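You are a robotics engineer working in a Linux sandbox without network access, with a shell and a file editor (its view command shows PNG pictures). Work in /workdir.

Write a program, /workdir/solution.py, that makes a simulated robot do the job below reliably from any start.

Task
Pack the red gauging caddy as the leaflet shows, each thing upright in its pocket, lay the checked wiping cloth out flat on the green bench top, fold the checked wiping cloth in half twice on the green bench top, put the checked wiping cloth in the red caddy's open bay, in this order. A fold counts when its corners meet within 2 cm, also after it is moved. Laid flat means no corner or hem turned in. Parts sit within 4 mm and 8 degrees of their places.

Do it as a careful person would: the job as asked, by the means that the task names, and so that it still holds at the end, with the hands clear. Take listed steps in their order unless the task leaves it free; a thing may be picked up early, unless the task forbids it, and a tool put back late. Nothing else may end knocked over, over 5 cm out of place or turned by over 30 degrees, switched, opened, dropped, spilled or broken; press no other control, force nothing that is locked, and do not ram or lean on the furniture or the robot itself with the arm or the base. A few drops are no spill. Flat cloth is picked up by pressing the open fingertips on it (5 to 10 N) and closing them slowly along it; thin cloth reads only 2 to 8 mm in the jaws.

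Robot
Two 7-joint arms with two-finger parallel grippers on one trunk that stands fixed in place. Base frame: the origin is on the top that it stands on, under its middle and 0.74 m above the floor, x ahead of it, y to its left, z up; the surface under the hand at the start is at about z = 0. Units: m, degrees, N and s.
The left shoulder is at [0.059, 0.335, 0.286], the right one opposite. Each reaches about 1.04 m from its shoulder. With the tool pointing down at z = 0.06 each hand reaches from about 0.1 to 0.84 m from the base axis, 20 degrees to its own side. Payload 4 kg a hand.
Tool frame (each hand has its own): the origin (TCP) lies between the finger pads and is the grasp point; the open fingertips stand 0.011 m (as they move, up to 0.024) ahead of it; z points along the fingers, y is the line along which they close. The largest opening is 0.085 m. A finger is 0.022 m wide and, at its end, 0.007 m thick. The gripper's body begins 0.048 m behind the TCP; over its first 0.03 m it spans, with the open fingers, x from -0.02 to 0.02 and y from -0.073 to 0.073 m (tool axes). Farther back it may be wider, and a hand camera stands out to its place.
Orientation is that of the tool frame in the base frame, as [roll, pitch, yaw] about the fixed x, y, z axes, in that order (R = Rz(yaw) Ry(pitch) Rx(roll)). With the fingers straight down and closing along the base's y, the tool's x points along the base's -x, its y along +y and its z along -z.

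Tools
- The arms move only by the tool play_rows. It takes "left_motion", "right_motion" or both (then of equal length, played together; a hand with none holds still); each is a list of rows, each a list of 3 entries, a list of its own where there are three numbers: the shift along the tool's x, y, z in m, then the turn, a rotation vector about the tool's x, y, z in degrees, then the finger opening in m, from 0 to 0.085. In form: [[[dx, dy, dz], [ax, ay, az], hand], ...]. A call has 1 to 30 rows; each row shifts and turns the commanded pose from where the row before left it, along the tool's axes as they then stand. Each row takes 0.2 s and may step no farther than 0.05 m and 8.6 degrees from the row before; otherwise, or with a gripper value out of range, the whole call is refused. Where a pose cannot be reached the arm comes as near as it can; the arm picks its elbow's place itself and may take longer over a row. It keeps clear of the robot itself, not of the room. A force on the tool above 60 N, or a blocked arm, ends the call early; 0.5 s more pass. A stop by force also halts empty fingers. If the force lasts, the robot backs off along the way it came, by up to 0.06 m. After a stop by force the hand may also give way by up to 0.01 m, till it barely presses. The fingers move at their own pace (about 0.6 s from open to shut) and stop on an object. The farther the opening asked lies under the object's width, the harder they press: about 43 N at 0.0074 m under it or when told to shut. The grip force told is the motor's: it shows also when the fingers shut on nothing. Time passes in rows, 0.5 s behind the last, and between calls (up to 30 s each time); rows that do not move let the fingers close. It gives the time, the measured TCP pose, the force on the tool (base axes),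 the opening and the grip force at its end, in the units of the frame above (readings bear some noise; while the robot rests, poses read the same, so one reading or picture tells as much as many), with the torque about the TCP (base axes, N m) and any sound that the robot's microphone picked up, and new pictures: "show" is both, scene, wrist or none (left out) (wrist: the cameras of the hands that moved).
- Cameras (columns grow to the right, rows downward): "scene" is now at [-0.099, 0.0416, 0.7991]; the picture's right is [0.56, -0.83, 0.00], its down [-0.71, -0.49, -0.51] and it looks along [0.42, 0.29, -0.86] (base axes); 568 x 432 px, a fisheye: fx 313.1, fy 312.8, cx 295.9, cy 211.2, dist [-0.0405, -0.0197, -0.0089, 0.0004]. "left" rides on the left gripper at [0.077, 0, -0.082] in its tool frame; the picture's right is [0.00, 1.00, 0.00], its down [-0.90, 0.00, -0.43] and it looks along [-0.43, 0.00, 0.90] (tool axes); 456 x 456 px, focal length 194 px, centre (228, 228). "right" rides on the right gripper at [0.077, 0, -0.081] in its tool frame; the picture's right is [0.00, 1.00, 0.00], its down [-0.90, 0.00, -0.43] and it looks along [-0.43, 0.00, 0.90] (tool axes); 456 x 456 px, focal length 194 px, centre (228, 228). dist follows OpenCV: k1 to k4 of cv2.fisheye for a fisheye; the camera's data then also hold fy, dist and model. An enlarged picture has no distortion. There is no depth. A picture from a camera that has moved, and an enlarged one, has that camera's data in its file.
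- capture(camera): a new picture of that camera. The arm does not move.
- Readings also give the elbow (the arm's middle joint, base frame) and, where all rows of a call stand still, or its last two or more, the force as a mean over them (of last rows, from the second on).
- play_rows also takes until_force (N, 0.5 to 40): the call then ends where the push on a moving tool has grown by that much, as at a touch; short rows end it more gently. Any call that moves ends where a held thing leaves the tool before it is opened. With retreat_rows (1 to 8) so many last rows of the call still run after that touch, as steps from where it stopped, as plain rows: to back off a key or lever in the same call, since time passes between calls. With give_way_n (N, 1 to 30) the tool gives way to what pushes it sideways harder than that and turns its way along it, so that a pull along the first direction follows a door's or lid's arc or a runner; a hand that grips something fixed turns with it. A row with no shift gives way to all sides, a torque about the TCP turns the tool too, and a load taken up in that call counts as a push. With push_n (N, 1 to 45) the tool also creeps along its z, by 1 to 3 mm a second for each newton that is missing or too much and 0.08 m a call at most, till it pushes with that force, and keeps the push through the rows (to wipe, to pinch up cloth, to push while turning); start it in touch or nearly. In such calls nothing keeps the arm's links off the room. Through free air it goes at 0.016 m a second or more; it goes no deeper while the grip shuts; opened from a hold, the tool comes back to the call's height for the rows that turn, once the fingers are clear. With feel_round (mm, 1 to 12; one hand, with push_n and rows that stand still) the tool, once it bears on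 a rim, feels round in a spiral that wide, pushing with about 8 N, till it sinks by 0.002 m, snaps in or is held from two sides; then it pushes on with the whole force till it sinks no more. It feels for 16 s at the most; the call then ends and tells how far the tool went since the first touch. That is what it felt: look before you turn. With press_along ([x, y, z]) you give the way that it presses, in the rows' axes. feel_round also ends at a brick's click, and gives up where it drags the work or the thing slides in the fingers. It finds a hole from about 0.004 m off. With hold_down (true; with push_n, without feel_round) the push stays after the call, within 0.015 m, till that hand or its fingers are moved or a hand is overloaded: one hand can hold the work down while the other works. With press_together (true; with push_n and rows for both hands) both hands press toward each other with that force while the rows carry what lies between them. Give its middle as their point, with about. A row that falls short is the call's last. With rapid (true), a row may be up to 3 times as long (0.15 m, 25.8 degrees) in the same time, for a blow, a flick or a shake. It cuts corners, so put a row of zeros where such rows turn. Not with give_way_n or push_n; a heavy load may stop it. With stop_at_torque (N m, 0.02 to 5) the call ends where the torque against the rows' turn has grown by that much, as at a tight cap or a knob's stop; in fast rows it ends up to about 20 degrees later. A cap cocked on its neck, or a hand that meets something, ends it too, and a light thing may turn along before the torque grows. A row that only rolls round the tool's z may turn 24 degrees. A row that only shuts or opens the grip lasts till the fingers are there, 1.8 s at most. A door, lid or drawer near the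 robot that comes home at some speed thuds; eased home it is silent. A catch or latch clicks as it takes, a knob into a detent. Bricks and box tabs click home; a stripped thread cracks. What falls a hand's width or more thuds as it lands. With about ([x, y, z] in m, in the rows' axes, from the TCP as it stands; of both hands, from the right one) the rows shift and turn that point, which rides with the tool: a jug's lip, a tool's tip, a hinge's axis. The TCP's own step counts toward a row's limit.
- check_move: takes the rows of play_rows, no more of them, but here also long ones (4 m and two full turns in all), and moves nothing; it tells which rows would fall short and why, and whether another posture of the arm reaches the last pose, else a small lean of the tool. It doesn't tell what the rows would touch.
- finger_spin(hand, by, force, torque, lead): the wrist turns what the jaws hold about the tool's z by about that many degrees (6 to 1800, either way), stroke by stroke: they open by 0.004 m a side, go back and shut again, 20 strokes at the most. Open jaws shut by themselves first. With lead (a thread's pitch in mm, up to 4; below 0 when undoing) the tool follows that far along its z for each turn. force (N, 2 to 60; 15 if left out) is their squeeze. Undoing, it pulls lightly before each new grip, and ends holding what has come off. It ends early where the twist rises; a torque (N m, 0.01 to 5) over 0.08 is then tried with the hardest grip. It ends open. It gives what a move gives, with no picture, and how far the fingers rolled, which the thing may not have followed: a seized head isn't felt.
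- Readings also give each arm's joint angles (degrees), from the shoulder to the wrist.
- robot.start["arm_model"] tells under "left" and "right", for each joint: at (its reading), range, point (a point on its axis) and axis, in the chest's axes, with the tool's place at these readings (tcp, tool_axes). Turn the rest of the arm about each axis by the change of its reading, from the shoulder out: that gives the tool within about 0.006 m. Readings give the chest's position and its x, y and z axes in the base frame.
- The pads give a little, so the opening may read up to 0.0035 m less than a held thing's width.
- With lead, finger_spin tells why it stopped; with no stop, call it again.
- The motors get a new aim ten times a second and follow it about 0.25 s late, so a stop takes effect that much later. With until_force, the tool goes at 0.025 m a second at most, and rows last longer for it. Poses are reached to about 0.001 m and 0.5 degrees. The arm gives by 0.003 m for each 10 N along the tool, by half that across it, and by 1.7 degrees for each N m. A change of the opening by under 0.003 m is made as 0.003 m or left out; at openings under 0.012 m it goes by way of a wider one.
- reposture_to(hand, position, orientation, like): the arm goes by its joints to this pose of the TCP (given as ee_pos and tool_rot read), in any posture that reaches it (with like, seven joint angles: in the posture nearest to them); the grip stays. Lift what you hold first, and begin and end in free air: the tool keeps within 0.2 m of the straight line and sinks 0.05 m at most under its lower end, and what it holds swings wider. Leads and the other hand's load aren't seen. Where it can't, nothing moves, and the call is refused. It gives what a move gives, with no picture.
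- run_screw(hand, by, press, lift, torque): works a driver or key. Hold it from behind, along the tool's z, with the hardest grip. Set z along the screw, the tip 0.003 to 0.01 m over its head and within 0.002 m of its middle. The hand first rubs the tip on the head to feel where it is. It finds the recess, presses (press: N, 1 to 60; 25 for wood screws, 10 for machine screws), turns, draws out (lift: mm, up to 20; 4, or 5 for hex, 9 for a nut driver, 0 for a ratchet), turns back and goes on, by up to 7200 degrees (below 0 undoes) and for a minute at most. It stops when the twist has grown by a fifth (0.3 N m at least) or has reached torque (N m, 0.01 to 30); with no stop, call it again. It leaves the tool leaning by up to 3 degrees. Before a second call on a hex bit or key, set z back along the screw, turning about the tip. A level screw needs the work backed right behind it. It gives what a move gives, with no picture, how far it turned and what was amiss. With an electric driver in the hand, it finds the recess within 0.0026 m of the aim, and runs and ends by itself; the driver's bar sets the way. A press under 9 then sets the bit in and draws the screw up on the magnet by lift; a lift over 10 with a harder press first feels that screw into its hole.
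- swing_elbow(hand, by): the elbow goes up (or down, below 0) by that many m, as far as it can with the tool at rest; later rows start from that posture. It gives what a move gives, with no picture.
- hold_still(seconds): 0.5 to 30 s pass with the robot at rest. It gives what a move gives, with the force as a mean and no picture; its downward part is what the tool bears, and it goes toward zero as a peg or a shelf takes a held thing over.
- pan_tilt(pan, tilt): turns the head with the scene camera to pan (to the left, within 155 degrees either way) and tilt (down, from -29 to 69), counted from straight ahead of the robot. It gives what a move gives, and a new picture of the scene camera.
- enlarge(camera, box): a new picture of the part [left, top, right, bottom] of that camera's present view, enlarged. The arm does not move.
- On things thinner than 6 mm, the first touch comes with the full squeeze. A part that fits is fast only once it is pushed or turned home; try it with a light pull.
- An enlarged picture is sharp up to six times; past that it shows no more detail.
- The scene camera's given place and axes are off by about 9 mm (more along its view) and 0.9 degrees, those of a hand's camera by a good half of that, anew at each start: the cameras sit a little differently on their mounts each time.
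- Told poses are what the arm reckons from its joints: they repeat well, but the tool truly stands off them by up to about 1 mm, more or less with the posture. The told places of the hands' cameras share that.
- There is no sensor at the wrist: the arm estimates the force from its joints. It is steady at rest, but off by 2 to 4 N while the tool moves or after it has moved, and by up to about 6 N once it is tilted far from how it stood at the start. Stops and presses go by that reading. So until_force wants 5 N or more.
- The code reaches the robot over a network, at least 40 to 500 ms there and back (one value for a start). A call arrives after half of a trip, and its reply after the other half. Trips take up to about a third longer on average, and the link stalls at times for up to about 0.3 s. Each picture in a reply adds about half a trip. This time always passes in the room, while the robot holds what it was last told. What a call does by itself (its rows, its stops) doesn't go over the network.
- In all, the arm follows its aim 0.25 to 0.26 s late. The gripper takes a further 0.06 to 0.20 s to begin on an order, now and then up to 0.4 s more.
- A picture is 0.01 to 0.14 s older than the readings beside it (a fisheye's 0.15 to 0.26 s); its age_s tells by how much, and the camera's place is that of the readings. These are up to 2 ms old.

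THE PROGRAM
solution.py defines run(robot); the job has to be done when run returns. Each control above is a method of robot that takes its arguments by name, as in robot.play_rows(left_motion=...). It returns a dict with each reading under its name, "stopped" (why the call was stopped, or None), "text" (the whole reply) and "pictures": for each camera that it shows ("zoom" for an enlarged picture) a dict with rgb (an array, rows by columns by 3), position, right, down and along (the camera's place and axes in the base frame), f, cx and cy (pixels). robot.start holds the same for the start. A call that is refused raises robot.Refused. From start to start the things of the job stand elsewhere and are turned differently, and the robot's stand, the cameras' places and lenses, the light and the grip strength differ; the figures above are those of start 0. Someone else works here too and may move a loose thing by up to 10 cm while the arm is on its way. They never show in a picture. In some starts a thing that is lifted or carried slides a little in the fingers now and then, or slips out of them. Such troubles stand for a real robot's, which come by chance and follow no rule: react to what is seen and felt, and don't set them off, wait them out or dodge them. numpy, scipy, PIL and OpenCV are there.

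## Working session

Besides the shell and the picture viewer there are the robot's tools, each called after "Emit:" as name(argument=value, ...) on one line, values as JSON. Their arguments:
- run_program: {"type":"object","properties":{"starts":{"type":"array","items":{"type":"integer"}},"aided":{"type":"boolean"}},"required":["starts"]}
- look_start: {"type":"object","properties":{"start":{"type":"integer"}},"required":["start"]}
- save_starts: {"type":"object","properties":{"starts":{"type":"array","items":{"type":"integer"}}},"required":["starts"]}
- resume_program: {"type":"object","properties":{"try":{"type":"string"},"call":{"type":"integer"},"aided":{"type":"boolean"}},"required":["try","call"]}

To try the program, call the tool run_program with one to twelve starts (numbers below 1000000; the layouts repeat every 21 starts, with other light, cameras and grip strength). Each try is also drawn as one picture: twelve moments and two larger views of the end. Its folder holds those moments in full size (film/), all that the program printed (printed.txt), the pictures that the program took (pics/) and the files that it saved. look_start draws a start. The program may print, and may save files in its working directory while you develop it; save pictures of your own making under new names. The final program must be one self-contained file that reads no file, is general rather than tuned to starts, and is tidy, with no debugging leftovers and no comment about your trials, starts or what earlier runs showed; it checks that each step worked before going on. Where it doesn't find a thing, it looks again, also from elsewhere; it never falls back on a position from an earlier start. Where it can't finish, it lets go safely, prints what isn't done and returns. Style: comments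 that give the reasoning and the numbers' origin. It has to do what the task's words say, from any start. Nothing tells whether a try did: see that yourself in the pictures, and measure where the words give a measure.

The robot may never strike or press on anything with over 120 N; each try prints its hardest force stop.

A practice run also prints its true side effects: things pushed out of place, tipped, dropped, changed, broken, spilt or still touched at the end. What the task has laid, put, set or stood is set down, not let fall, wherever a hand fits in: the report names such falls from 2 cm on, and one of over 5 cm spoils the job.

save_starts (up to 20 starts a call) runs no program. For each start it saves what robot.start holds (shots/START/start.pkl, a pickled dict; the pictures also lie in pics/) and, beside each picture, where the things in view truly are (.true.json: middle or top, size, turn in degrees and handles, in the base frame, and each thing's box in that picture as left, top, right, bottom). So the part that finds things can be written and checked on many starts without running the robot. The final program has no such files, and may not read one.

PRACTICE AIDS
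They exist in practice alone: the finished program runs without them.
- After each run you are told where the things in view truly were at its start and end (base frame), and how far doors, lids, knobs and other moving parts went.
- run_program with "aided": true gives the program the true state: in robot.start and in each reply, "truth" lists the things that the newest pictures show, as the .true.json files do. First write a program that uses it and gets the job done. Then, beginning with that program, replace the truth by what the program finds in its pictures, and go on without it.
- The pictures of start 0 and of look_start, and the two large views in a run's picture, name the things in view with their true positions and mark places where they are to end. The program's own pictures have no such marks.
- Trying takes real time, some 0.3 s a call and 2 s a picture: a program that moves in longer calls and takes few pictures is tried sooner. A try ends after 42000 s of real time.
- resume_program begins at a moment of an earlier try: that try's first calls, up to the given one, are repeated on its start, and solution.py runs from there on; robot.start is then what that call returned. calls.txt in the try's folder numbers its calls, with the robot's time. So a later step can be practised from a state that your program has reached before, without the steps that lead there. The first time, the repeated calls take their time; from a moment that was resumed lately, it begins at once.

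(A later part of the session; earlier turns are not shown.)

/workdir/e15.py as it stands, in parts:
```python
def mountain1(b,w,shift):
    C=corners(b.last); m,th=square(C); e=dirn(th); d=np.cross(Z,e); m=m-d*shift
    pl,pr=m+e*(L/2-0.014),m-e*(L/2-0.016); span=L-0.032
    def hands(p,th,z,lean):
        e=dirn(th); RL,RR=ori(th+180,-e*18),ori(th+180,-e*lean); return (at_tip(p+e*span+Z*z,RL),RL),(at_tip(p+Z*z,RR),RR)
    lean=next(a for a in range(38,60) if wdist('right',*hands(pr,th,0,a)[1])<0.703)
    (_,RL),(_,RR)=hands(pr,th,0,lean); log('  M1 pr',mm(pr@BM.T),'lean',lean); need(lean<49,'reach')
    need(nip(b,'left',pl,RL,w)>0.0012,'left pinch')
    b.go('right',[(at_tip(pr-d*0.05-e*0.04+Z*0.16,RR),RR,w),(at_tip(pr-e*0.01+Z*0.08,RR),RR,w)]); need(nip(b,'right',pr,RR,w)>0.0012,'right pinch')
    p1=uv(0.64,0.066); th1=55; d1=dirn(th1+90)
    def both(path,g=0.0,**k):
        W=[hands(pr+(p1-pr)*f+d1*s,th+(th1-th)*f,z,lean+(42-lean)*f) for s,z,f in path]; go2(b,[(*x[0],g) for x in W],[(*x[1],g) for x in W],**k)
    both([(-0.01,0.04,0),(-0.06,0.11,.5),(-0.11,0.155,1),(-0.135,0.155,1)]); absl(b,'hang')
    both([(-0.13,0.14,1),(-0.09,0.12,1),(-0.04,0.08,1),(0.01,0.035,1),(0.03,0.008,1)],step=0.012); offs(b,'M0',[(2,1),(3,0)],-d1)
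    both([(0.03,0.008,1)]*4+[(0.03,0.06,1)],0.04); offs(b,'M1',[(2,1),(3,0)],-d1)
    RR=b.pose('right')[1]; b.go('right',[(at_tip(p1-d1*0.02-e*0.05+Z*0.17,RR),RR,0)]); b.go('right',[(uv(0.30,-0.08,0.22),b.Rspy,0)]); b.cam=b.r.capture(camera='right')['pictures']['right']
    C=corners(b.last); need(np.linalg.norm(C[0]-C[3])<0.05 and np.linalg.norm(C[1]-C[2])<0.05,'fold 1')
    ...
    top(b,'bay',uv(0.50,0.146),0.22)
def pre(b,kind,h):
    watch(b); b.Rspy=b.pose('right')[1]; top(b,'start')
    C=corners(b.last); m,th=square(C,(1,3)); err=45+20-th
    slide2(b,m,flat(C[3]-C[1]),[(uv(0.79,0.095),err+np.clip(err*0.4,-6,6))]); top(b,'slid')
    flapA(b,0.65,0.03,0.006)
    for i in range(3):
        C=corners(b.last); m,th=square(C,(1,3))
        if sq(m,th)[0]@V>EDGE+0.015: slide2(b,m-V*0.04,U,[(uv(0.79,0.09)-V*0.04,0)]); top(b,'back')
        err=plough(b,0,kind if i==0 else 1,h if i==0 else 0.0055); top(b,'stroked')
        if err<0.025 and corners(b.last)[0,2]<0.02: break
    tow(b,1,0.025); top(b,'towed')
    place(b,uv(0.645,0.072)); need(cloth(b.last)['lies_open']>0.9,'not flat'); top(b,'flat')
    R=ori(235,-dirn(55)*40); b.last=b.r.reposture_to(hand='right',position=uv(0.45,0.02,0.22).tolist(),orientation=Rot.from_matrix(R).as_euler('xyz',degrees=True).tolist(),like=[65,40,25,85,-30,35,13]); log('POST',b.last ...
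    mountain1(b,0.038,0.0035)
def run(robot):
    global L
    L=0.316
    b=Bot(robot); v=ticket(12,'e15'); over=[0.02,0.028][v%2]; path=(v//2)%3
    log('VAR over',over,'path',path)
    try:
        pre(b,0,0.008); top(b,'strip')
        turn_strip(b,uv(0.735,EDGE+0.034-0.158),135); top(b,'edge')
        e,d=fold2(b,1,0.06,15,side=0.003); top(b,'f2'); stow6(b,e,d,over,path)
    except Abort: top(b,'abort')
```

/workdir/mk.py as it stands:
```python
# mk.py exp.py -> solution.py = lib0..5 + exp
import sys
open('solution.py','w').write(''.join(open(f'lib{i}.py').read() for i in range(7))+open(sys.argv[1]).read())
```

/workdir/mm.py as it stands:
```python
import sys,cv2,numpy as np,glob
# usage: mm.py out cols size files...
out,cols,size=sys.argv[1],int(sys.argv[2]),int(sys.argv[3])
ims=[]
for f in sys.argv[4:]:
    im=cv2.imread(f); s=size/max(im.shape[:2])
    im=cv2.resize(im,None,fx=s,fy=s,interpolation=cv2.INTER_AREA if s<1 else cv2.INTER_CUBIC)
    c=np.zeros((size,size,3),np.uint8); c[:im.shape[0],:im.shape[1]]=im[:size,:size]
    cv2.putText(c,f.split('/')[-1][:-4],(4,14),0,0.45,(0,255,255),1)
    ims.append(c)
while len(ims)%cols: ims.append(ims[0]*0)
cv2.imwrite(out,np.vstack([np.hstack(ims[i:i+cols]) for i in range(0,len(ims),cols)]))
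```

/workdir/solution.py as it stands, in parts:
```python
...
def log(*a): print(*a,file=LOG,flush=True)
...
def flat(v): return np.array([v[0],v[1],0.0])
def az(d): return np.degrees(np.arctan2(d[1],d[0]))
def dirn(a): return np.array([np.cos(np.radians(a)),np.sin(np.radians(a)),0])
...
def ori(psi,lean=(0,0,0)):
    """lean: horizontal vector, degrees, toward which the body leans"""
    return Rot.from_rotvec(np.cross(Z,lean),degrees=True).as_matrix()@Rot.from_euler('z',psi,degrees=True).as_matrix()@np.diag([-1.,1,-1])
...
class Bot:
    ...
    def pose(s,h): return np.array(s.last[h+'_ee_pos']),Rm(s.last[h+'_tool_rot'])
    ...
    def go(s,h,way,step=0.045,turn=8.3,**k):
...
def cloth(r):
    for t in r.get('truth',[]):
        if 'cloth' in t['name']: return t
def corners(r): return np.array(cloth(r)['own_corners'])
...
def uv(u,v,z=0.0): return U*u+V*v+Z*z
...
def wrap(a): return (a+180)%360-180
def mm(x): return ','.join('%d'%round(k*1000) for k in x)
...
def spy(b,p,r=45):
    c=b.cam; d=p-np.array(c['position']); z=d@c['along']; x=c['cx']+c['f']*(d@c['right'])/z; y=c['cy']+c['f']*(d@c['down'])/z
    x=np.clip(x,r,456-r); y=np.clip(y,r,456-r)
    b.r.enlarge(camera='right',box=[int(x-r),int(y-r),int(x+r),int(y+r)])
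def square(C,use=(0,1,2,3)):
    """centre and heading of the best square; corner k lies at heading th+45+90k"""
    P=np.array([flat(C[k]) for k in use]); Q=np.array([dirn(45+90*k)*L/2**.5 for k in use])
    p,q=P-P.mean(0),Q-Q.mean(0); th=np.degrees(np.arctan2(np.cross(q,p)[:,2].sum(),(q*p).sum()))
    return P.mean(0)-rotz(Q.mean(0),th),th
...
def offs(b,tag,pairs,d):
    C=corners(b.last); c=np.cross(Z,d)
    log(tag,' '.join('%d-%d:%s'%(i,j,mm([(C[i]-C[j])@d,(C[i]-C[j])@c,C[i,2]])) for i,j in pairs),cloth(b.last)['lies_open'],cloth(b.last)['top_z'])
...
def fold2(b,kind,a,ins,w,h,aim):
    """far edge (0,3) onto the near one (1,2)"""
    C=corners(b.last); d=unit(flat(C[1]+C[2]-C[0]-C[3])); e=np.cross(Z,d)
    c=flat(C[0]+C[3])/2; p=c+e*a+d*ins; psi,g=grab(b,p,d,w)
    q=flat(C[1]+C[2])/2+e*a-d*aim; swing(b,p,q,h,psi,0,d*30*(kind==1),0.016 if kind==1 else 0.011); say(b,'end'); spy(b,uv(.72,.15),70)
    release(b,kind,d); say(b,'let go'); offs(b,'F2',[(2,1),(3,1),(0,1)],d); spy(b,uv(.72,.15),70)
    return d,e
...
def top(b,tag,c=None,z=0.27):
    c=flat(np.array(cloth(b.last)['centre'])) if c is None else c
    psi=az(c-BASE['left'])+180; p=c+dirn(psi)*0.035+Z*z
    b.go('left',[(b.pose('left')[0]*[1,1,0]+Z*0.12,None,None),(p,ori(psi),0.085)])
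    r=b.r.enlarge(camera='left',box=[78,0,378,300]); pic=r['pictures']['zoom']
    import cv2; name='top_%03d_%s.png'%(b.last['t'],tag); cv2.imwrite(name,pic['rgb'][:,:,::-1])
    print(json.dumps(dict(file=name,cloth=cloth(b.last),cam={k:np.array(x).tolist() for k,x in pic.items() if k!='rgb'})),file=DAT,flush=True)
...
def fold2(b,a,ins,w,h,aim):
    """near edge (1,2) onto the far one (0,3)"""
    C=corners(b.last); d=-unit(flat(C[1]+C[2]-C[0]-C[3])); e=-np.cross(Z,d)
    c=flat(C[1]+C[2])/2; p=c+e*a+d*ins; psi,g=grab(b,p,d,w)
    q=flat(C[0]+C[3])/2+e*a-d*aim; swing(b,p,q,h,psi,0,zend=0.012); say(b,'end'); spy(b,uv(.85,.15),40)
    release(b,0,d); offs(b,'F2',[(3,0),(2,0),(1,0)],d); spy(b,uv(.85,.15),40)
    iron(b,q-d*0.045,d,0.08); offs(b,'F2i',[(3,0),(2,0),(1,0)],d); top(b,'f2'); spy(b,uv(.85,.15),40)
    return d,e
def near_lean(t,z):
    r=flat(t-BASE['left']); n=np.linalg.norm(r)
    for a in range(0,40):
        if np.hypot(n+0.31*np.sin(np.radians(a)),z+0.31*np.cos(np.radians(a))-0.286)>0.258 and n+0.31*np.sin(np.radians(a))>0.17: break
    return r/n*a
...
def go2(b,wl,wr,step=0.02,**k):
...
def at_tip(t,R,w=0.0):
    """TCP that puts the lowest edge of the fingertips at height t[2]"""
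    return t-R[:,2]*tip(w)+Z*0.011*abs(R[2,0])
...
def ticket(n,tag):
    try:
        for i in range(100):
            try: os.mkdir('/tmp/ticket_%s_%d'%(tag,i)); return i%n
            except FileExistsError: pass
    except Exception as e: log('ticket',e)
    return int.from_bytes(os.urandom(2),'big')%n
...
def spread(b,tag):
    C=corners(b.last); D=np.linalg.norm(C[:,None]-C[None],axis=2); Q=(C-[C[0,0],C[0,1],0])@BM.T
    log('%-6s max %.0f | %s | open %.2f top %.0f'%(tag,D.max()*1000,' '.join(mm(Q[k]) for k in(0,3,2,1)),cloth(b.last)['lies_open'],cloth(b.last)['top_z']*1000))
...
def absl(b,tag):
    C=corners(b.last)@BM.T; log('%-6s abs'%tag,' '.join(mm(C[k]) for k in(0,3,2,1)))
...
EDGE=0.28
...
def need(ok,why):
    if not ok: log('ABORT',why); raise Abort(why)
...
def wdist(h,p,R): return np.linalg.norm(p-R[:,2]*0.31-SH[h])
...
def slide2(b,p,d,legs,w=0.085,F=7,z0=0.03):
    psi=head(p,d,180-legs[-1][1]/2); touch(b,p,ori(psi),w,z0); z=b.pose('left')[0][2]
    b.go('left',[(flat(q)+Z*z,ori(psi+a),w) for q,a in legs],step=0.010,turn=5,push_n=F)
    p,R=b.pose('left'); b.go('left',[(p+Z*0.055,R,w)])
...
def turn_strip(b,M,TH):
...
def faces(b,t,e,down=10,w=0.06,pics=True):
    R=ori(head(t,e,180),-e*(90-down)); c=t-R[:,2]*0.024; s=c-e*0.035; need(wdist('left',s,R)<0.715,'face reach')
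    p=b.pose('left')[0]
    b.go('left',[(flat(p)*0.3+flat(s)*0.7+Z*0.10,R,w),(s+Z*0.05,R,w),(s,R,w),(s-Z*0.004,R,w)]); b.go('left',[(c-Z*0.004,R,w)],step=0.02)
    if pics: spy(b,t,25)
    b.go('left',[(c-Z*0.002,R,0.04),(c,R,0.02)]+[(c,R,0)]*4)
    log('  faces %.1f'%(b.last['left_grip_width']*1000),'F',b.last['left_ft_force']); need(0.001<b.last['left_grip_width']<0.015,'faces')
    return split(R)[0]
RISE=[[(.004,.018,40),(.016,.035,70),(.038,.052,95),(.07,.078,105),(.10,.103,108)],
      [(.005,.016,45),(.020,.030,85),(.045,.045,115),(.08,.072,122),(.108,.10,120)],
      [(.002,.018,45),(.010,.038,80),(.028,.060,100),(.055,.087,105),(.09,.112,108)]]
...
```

View /tmp/a.png

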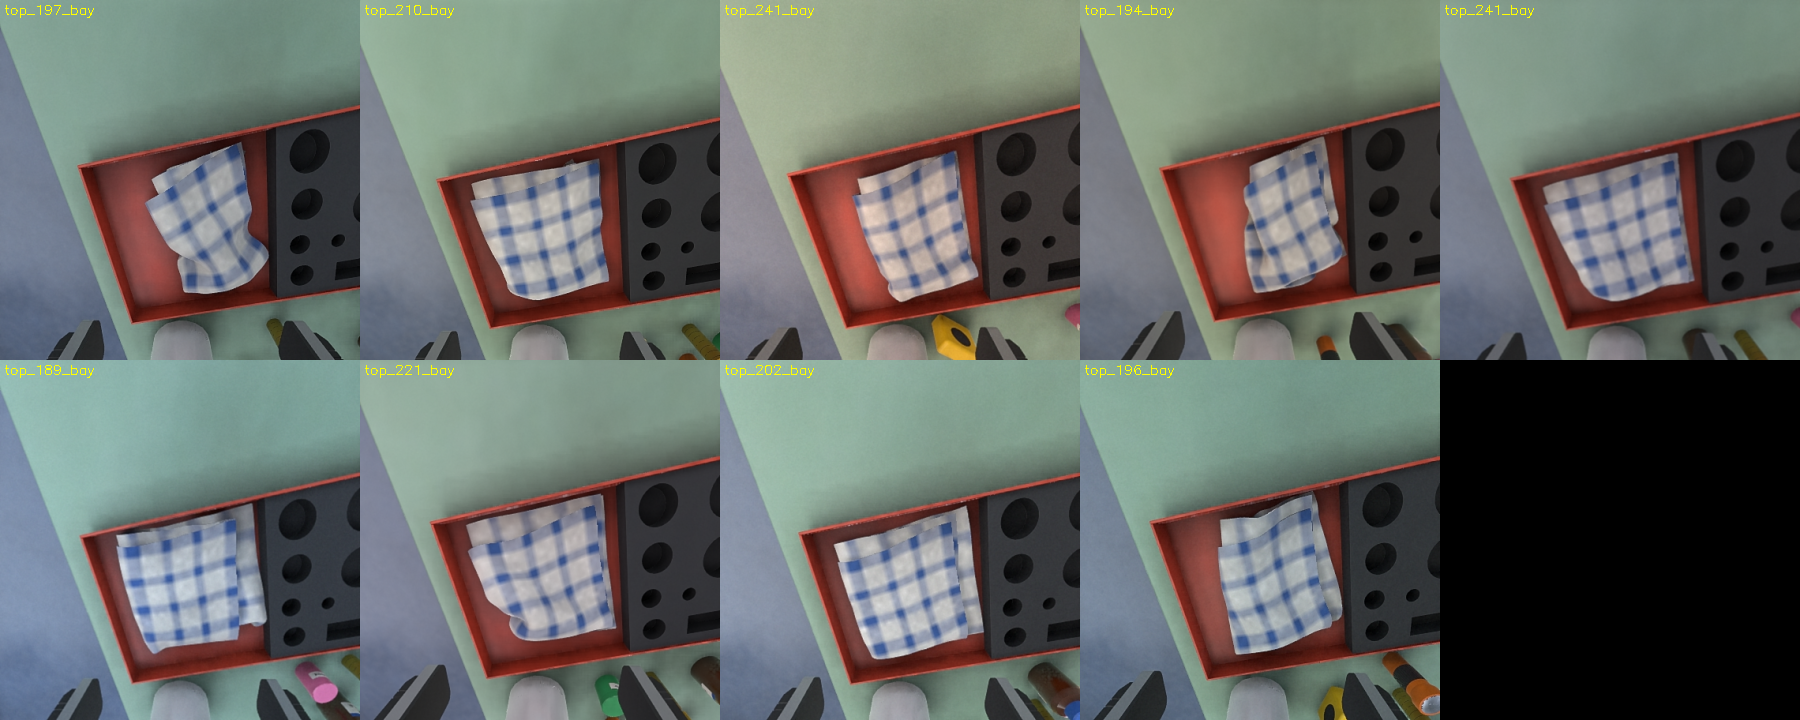

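```bash
cd /workdir; for s in 16 4 9 5 7 0; do ls runs/022_start$s/pics/*zoom.png | tail -2 | head -1; done > /tmp/l; python mm.py /tmp/a.png 3 456 $(cat /tmp/l); grep -E "^(M1|VAR|  nip)" runs/012_*/log.txt | sed 's/runs.012_//;s/.log.txt//' | cut -c1-120 | head -60
```

```text
start0:  nip left w 38 touch 1.4 F -0.9 1.6 6.9 moved 2,-1,1 -> 2.3 
start0:  nip right w 38 touch 2.0 F -0.8 1.4 6.2 moved 1,1,1 -> 2.0 
start0:M1 down 2-1:10,-8,10 3-0:3,-9,6 0.51 0.023
start0:M1 2-1:10,-8,10 3-0:3,-9,6 0.53 0.018
start0:  nip left w 45 touch 1.8 F 0.6 1.8 7.0 moved 1,-1,5 -> 4.0 
start0:  nip left w 45 touch 3.1 F 0.4 2.5 6.0 moved 0,0,3 -> 10.1 
start1:  nip left w 38 touch 2.0 F -0.7 -0.1 5.9 moved 2,0,1 -> 2.3 
start1:  nip right w 38 touch 0.5 F -0.3 1.8 5.9 moved 2,0,2 -> 2.9 
start1:M1 down 2-1:8,-7,10 3-0:4,-10,6 0.51 0.024
start1:M1 2-1:9,-6,12 3-0:4,-10,6 0.53 0.017
start1:  nip left w 45 touch 2.0 F 1.1 2.3 6.1 moved 2,0,2 -> 4.1 
start1:  nip left w 45 touch 3.2 F 1.9 3.5 7.2 moved 0,-1,2 -> 12.5 
start10:  nip left w 46 touch 2.1 F -1.0 0.0 5.3 moved 2,-1,2 -> 2.4 
start10:  nip right w 46 touch 133.9 F -0.7 -0.6 -0.3 moved 0,0,-2 -> 46.3 
start10:M1 down 2-1:256,-148,10 3-0:12,-49,11 0.52 0.048
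start10:M1 2-1:256,-148,10 3-0:12,-49,11 0.53 0.048
start10:  nip left w 55 touch 3.7 F 1.6 2.0 7.1 moved 1,0,4 -> 4.1 
start10:  nip left w 45 touch 2.6 F -0.2 1.1 5.6 moved 1,0,2 -> 4.1 
start11:  nip left w 46 touch 1.6 F 1.0 1.8 6.0 moved 1,1,2 -> 2.8 
start11:  nip right w 46 touch 1.1 F -0.9 -0.1 6.2 moved 3,-1,2 -> 2.8 
start11:M1 down 2-1:19,-8,4 3-0:3,-10,5 0.51 0.04
start11:M1 2-1:20,-9,3 3-0:3,-11,5 0.53 0.019
start11:  nip left w 55 touch 1.7 F 0.4 1.6 6.9 moved 0,0,4 -> 11.5 
start11:  nip left w 45 touch 6.2 F 0.7 3.2 6.0 moved 0,0,0 -> 2.8 
start2:  nip left w 46 touch 2.7 F -0.3 1.2 5.4 moved 2,0,2 -> 2.9 
start2:  nip right w 46 touch 1.0 F -0.5 0.3 5.2 moved 2,1,2 -> 3.2 
start2:M1 down 2-1:51,-20,1 3-0:3,2,3 0.5 0.021
start2:M1 2-1:53,-16,3 3-0:3,2,3 0.54 0.019
start2:  nip left w 45 touch 2.5 F 0.2 1.0 6.7 moved 1,0,2 -> 3.5 
start2:  nip left w 45 touch 3.6 F -1.3 2.1 7.7 moved 0,0,3 -> 11.3 
start7:  nip left w 46 touch 2.2 F 0.3 1.7 6.0 moved 1,0,2 -> 2.8 
start7:  nip right w 46 touch 141.6 F 2.9 2.9 3.2 moved -1,0,-3 -> 0.0 
start7:M1 down 2-1:249,-171,13 3-0:11,-9,6 0.53 0.058
start7:M1 2-1:249,-171,13 3-0:12,-8,7 0.54 0.056
start7:  nip left w 45 touch 3.5 F 0.7 2.8 6.1 moved 1,0,2 -> 3.2 
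start7:  nip left w 45 touch 5.2 F 1.3 2.3 7.1 moved 0,0,3 -> 3.7 
start8:  nip left w 38 touch 1.9 F 0.5 0.1 5.8 moved 1,0,1 -> 2.9 
start8:  nip right w 38 touch 1.3 F 0.3 0.7 5.8 moved 1,0,1 -> 2.9 
start8:M1 down 2-1:9,-8,8 3-0:3,-9,5 0.51 0.023
start8:M1 2-1:9,-8,10 3-0:3,-9,5 0.52 0.017
start8:  nip left w 55 touch 2.1 F 1.2 2.1 5.9 moved 1,0,4 -> 10.8 
start8:  nip left w 45 touch 1.9 F 2.6 3.5 5.8 moved 0,0,2 -> 4.1 
start9:  nip left w 38 touch 2.0 F -0.8 0.7 5.8 moved 0,0,1 -> 2.8 
start9:  nip right w 38 touch 123.2 F -2.8 -1.4 -2.0 moved 1,0,-12 -> 0.0 
start9:M1 down 2-1:248,-167,12 3-0:8,-27,5 0.53 0.044
start9:M1 2-1:249,-167,10 3-0:8,-27,5 0.54 0.044
start9:  nip left w 55 touch 2.5 F -0.1 3.3 5.0 moved 0,0,4 -> 2.5 
start9:  nip left w 45 touch 2.7 F 0.8 3.4 6.2 moved 0,0,4 -> 3.6 
```

View /tmp/a.png

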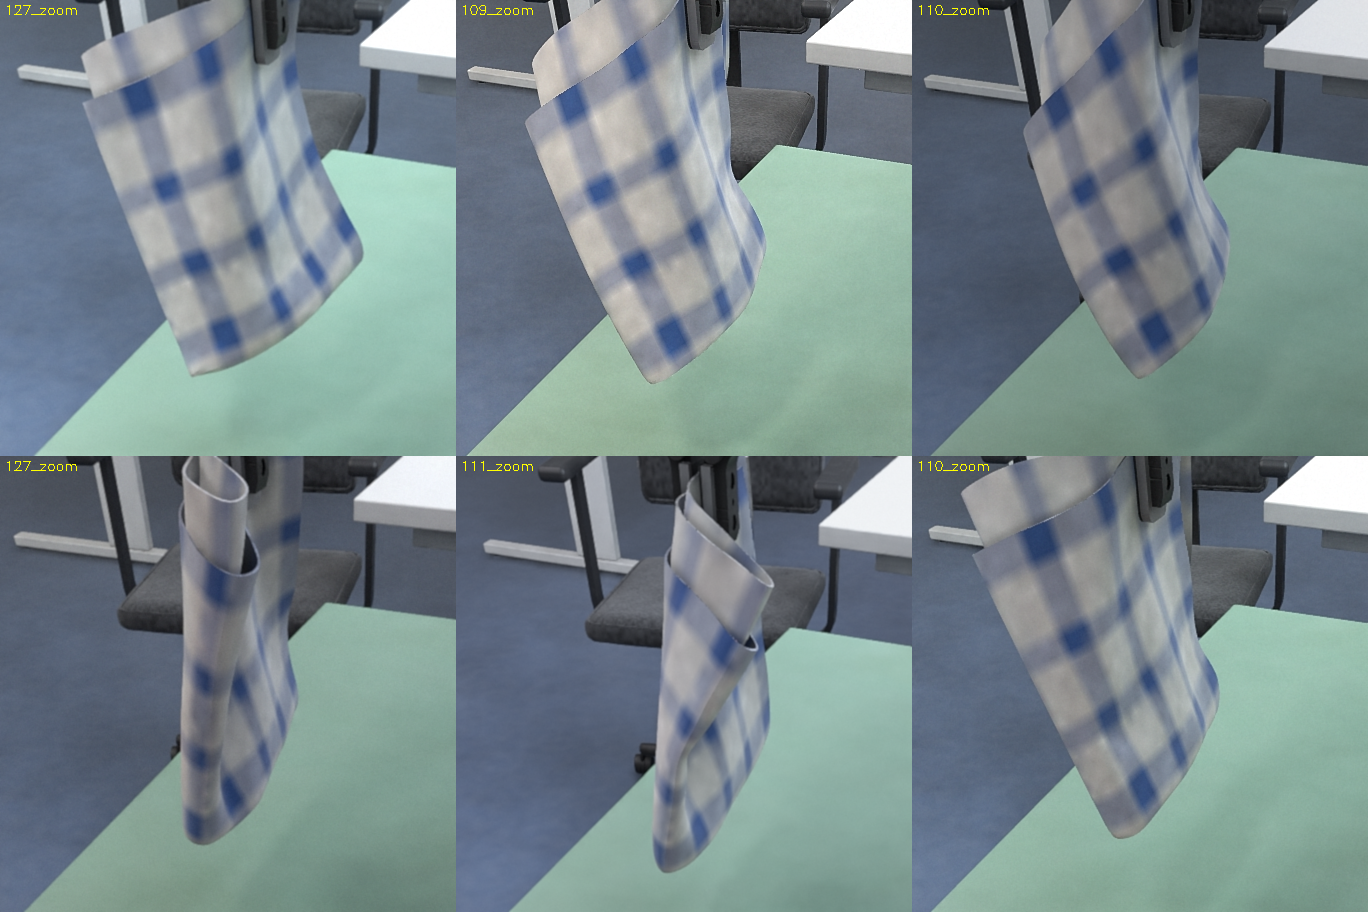

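```bash
cd /workdir; python - <<'E'
s=open('e15.py').read()
pre=s[s.index('def pre(b'):s.index('def run(robot)')].replace('def pre(b,kind,h)','def pre(b,kind,h,w,shift)').replace('mountain1(b,0.038,0.0035)','mountain1(b,w,shift)')
new='''def land(b,h,p,R,w):
    p=flat(p); b.go(h,[(at_tip(p+Z*0.04,R,w),R,w),(at_tip(p+Z*0.009,R,w),R,w)])
    b.go(h,[(at_tip(p-Z*0.006,R,w),R,w)],until_force=5.0); return b.pose(h)[0][2]-at_tip(p,R,w)[2]
def mountain1(b,w,shift):
    C=corners(b.last); m,th=square(C); e=dirn(th); d=np.cross(Z,e)
    far=flat(C[0]+C[3])/2; near=flat(C[1]+C[2])/2; near=near-d*np.clip(np.linalg.norm(flat(C[0]-C[3]))-np.linalg.norm(flat(C[1]-C[2])),0,0.006)/2
    log('  mids',mm([(far-m)@e,(far-m)@d,(near-m)@e,(near-m)@d]),'hems %.0f %.0f'%(np.linalg.norm(flat(C[0]-C[3]))*1000,np.linalg.norm(flat(C[1]-C[2]))*1000))
    th=az(far-near); e=dirn(th); d=np.cross(Z,e)
    pl,pr=far-e*0.014-d*shift,near+e*0.016-d*shift; span=np.linalg.norm(pl-pr)-0.002
    def hands(p,th,z,lean):
        e=dirn(th); RL,RR=ori(th+180,-e*18),ori(th+180,-e*lean); return (at_tip(p+e*span+Z*z,RL),RL),(at_tip(p+Z*z,RR),RR)
    lean=next(a for a in range(38,60) if wdist('right',*hands(pr,th,0,a)[1])<0.703)
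    (_,RL),(_,RR)=hands(pr,th,0,lean); log('  M1 pr',mm(pr@BM.T),'lean',lean); need(lean<49,'reach')
    zl=land(b,'left',pl,RL,w)
    b.go('right',[(at_tip(pr-d*0.05-e*0.04+Z*0.16,RR),RR,w),(at_tip(pr-e*0.01+Z*0.08,RR),RR,w)]); zr=land(b,'right',pr,RR,w)
    log('  landed %.1f %.1f'%(zl*1000,zr*1000),mm((b.pose('left')[0]-at_tip(pl,RL,w))@BM.T),mm((b.pose('right')[0]-at_tip(pr,RR,w))@BM.T),b.last['left_ft_force'],b.last['right_ft_force'])
    rows=[[[0,0,0],[0,0,0],float(x)] for x in [w,w]+list(np.arange(w-0.009,0.011,-0.009))+[0,0]]
    r=b.last=b.r.play_rows(left_motion=rows,right_motion=rows); b.g={'left':0,'right':0}
    log('  nips %.1f %.1f'%(r['left_grip_width']*1000,r['right_grip_width']*1000),r['left_ft_force'],r['right_ft_force'],r['stopped'])
    b.r.enlarge(camera='left',box=[168,200,288,320]); b.r.enlarge(camera='right',box=[168,200,288,320])
    need(min(r['left_grip_width'],r['right_grip_width'])>0.0013,'pinch')
    p1=uv(0.64,0.066); th1=55; d1=dirn(th1+90)
    def both(path,g=0.0,**k):
        W=[hands(pr+(p1-pr)*f+d1*s,th+(th1-th)*f,z,lean+(42-lean)*f) for s,z,f in path]; go2(b,[(*x[0],g) for x in W],[(*x[1],g) for x in W],**k)
    both([(-0.01,0.04,0),(-0.06,0.11,.5),(-0.11,0.155,1),(-0.135,0.155,1)]); absl(b,'hang')
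    both([(-0.13,0.14,1),(-0.09,0.12,1),(-0.04,0.08,1),(0.01,0.035,1),(0.03,0.008,1)],step=0.012); offs(b,'M0',[(2,1),(3,0)],-d1)
    both([(0.03,0.008,1)]*4+[(0.03,0.06,1)],0.04); offs(b,'M1',[(2,1),(3,0)],-d1)
    RR=b.pose('right')[1]; b.go('right',[(at_tip(p1-d1*0.02-e*0.05+Z*0.17,RR),RR,0)]); b.go('right',[(uv(0.30,-0.08,0.22),b.Rspy,0)]); b.cam=b.r.capture(camera='right')['pictures']['right']
    C=corners(b.last); need(np.linalg.norm(C[0]-C[3])<0.05 and np.linalg.norm(C[1]-C[2])<0.05,'fold 1')
def tipat2(p,psi,lean): R=ori(psi,lean); return (p-R[:,2]*0.024,R,0)
def stow9(b,e,d,off,diag,over=0.032):
    C=corners(b.last); need(np.linalg.norm(C[:,None]-C[None],axis=2).max()<0.07,'fold 2'); m=flat(C.mean(0))+d*0.080-e*0.078
    turn=wrap(az(V)-az(-d)); a=turn+np.clip(turn,-3,3); u0=0.71
    M=uv(u0,EDGE+over-0.08); slide2(b,m,e,[(uv(u0,0.15),a),(M,a)],z0=0.05); spread(b,'slid'); absl(b,'slid'); top(b,'over')
    uc=corners(b.last).mean(0)@U; ug=uc-0.079+off
    t=uv(ug,EDGE+0.005,0.004); psi=faces(b,t,-V,12,w=0.065,pics=False); spread(b,'held')
    b.go('left',[tipat2(flat(t)-V*x+Z*z,psi,V*(90-min(p,90))) for x,z,p in RISE[2]+[(0.115,0.16,90),(0.10,0.22,90)]],step=0.015); spread(b,'hang')
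    ue=0.455+off
    b.go('left',[tipat2(uv(0.60,0.29,0.225),psi,Z*0),tipat2(uv(ue+diag,0.32,0.22),psi,Z*0),tipat2(uv(ue+diag,0.31,0.185),psi,Z*0)],step=0.025); spread(b,'over'); spy(b,uv(ue-0.04,.29,.10),80)
    P=[(uv(ue+diag*f,v),z) for v,z,f in[(.25,.165,.9),(.19,.125,.6),(.13,.07,.3),(.08,.016,0)]]; W=[tipat2(p+Z*z,psi,near_lean(p,z+0.024)) for p,z in P]
    b.go('left',W[:2],step=0.015); spread(b,'wall'); spy(b,uv(ue-0.04,.22,.07),80); b.go('left',W[2:],step=0.012); spread(b,'down'); spy(b,uv(ue-0.04,.15,.03),110)
    p,R=b.pose('left'); q=p+Z*0.003+V*0.016; b.go('left',[(p+V*0.007,R,0.018),(q,R,0.036),(q,R,0.036),(q,R,0.036),(q+Z*0.03,R,0.036),(q+Z*0.08,R,0.036)],step=0.012)
    spread(b,'BAY'); absl(b,'BAY'); log('outline',[mm(np.array(c)@BM.T) for c in cloth(b.last)['corners']])
    top(b,'bay',uv(0.50,0.146),0.22)
'''
run='''def run(robot):
    global L
    L=0.316
    b=Bot(robot); v=ticket(12,'e17'); w=[0.040,0.045][v%2]; shift=[-0.002,0.002,0.0][(v//2)%3]; off=[0.035,0.048][v//6]; diag=[0,-0.035,-0.035,0][v%4]; a=[0.05,0.06][(v//3)%2]
    log('VAR w',w,'shift',shift,'a',a,'off',off,'diag',diag)
    try:
        pre(b,0,0.008,w,shift); top(b,'strip')
        turn_strip(b,uv(0.735,EDGE+0.034-0.158),135); top(b,'edge')
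        e,d=fold2(b,1,a,15,aim=-0.002,side=0.003); top(b,'f2'); stow9(b,e,d,off,diag)
    except Abort: pass
'''
open('e17.py','w').write(new+pre+run)
E
python mk.py e17.py; python -c "import ast;ast.parse(open('solution.py').read())"
```

```text
(no output)
```

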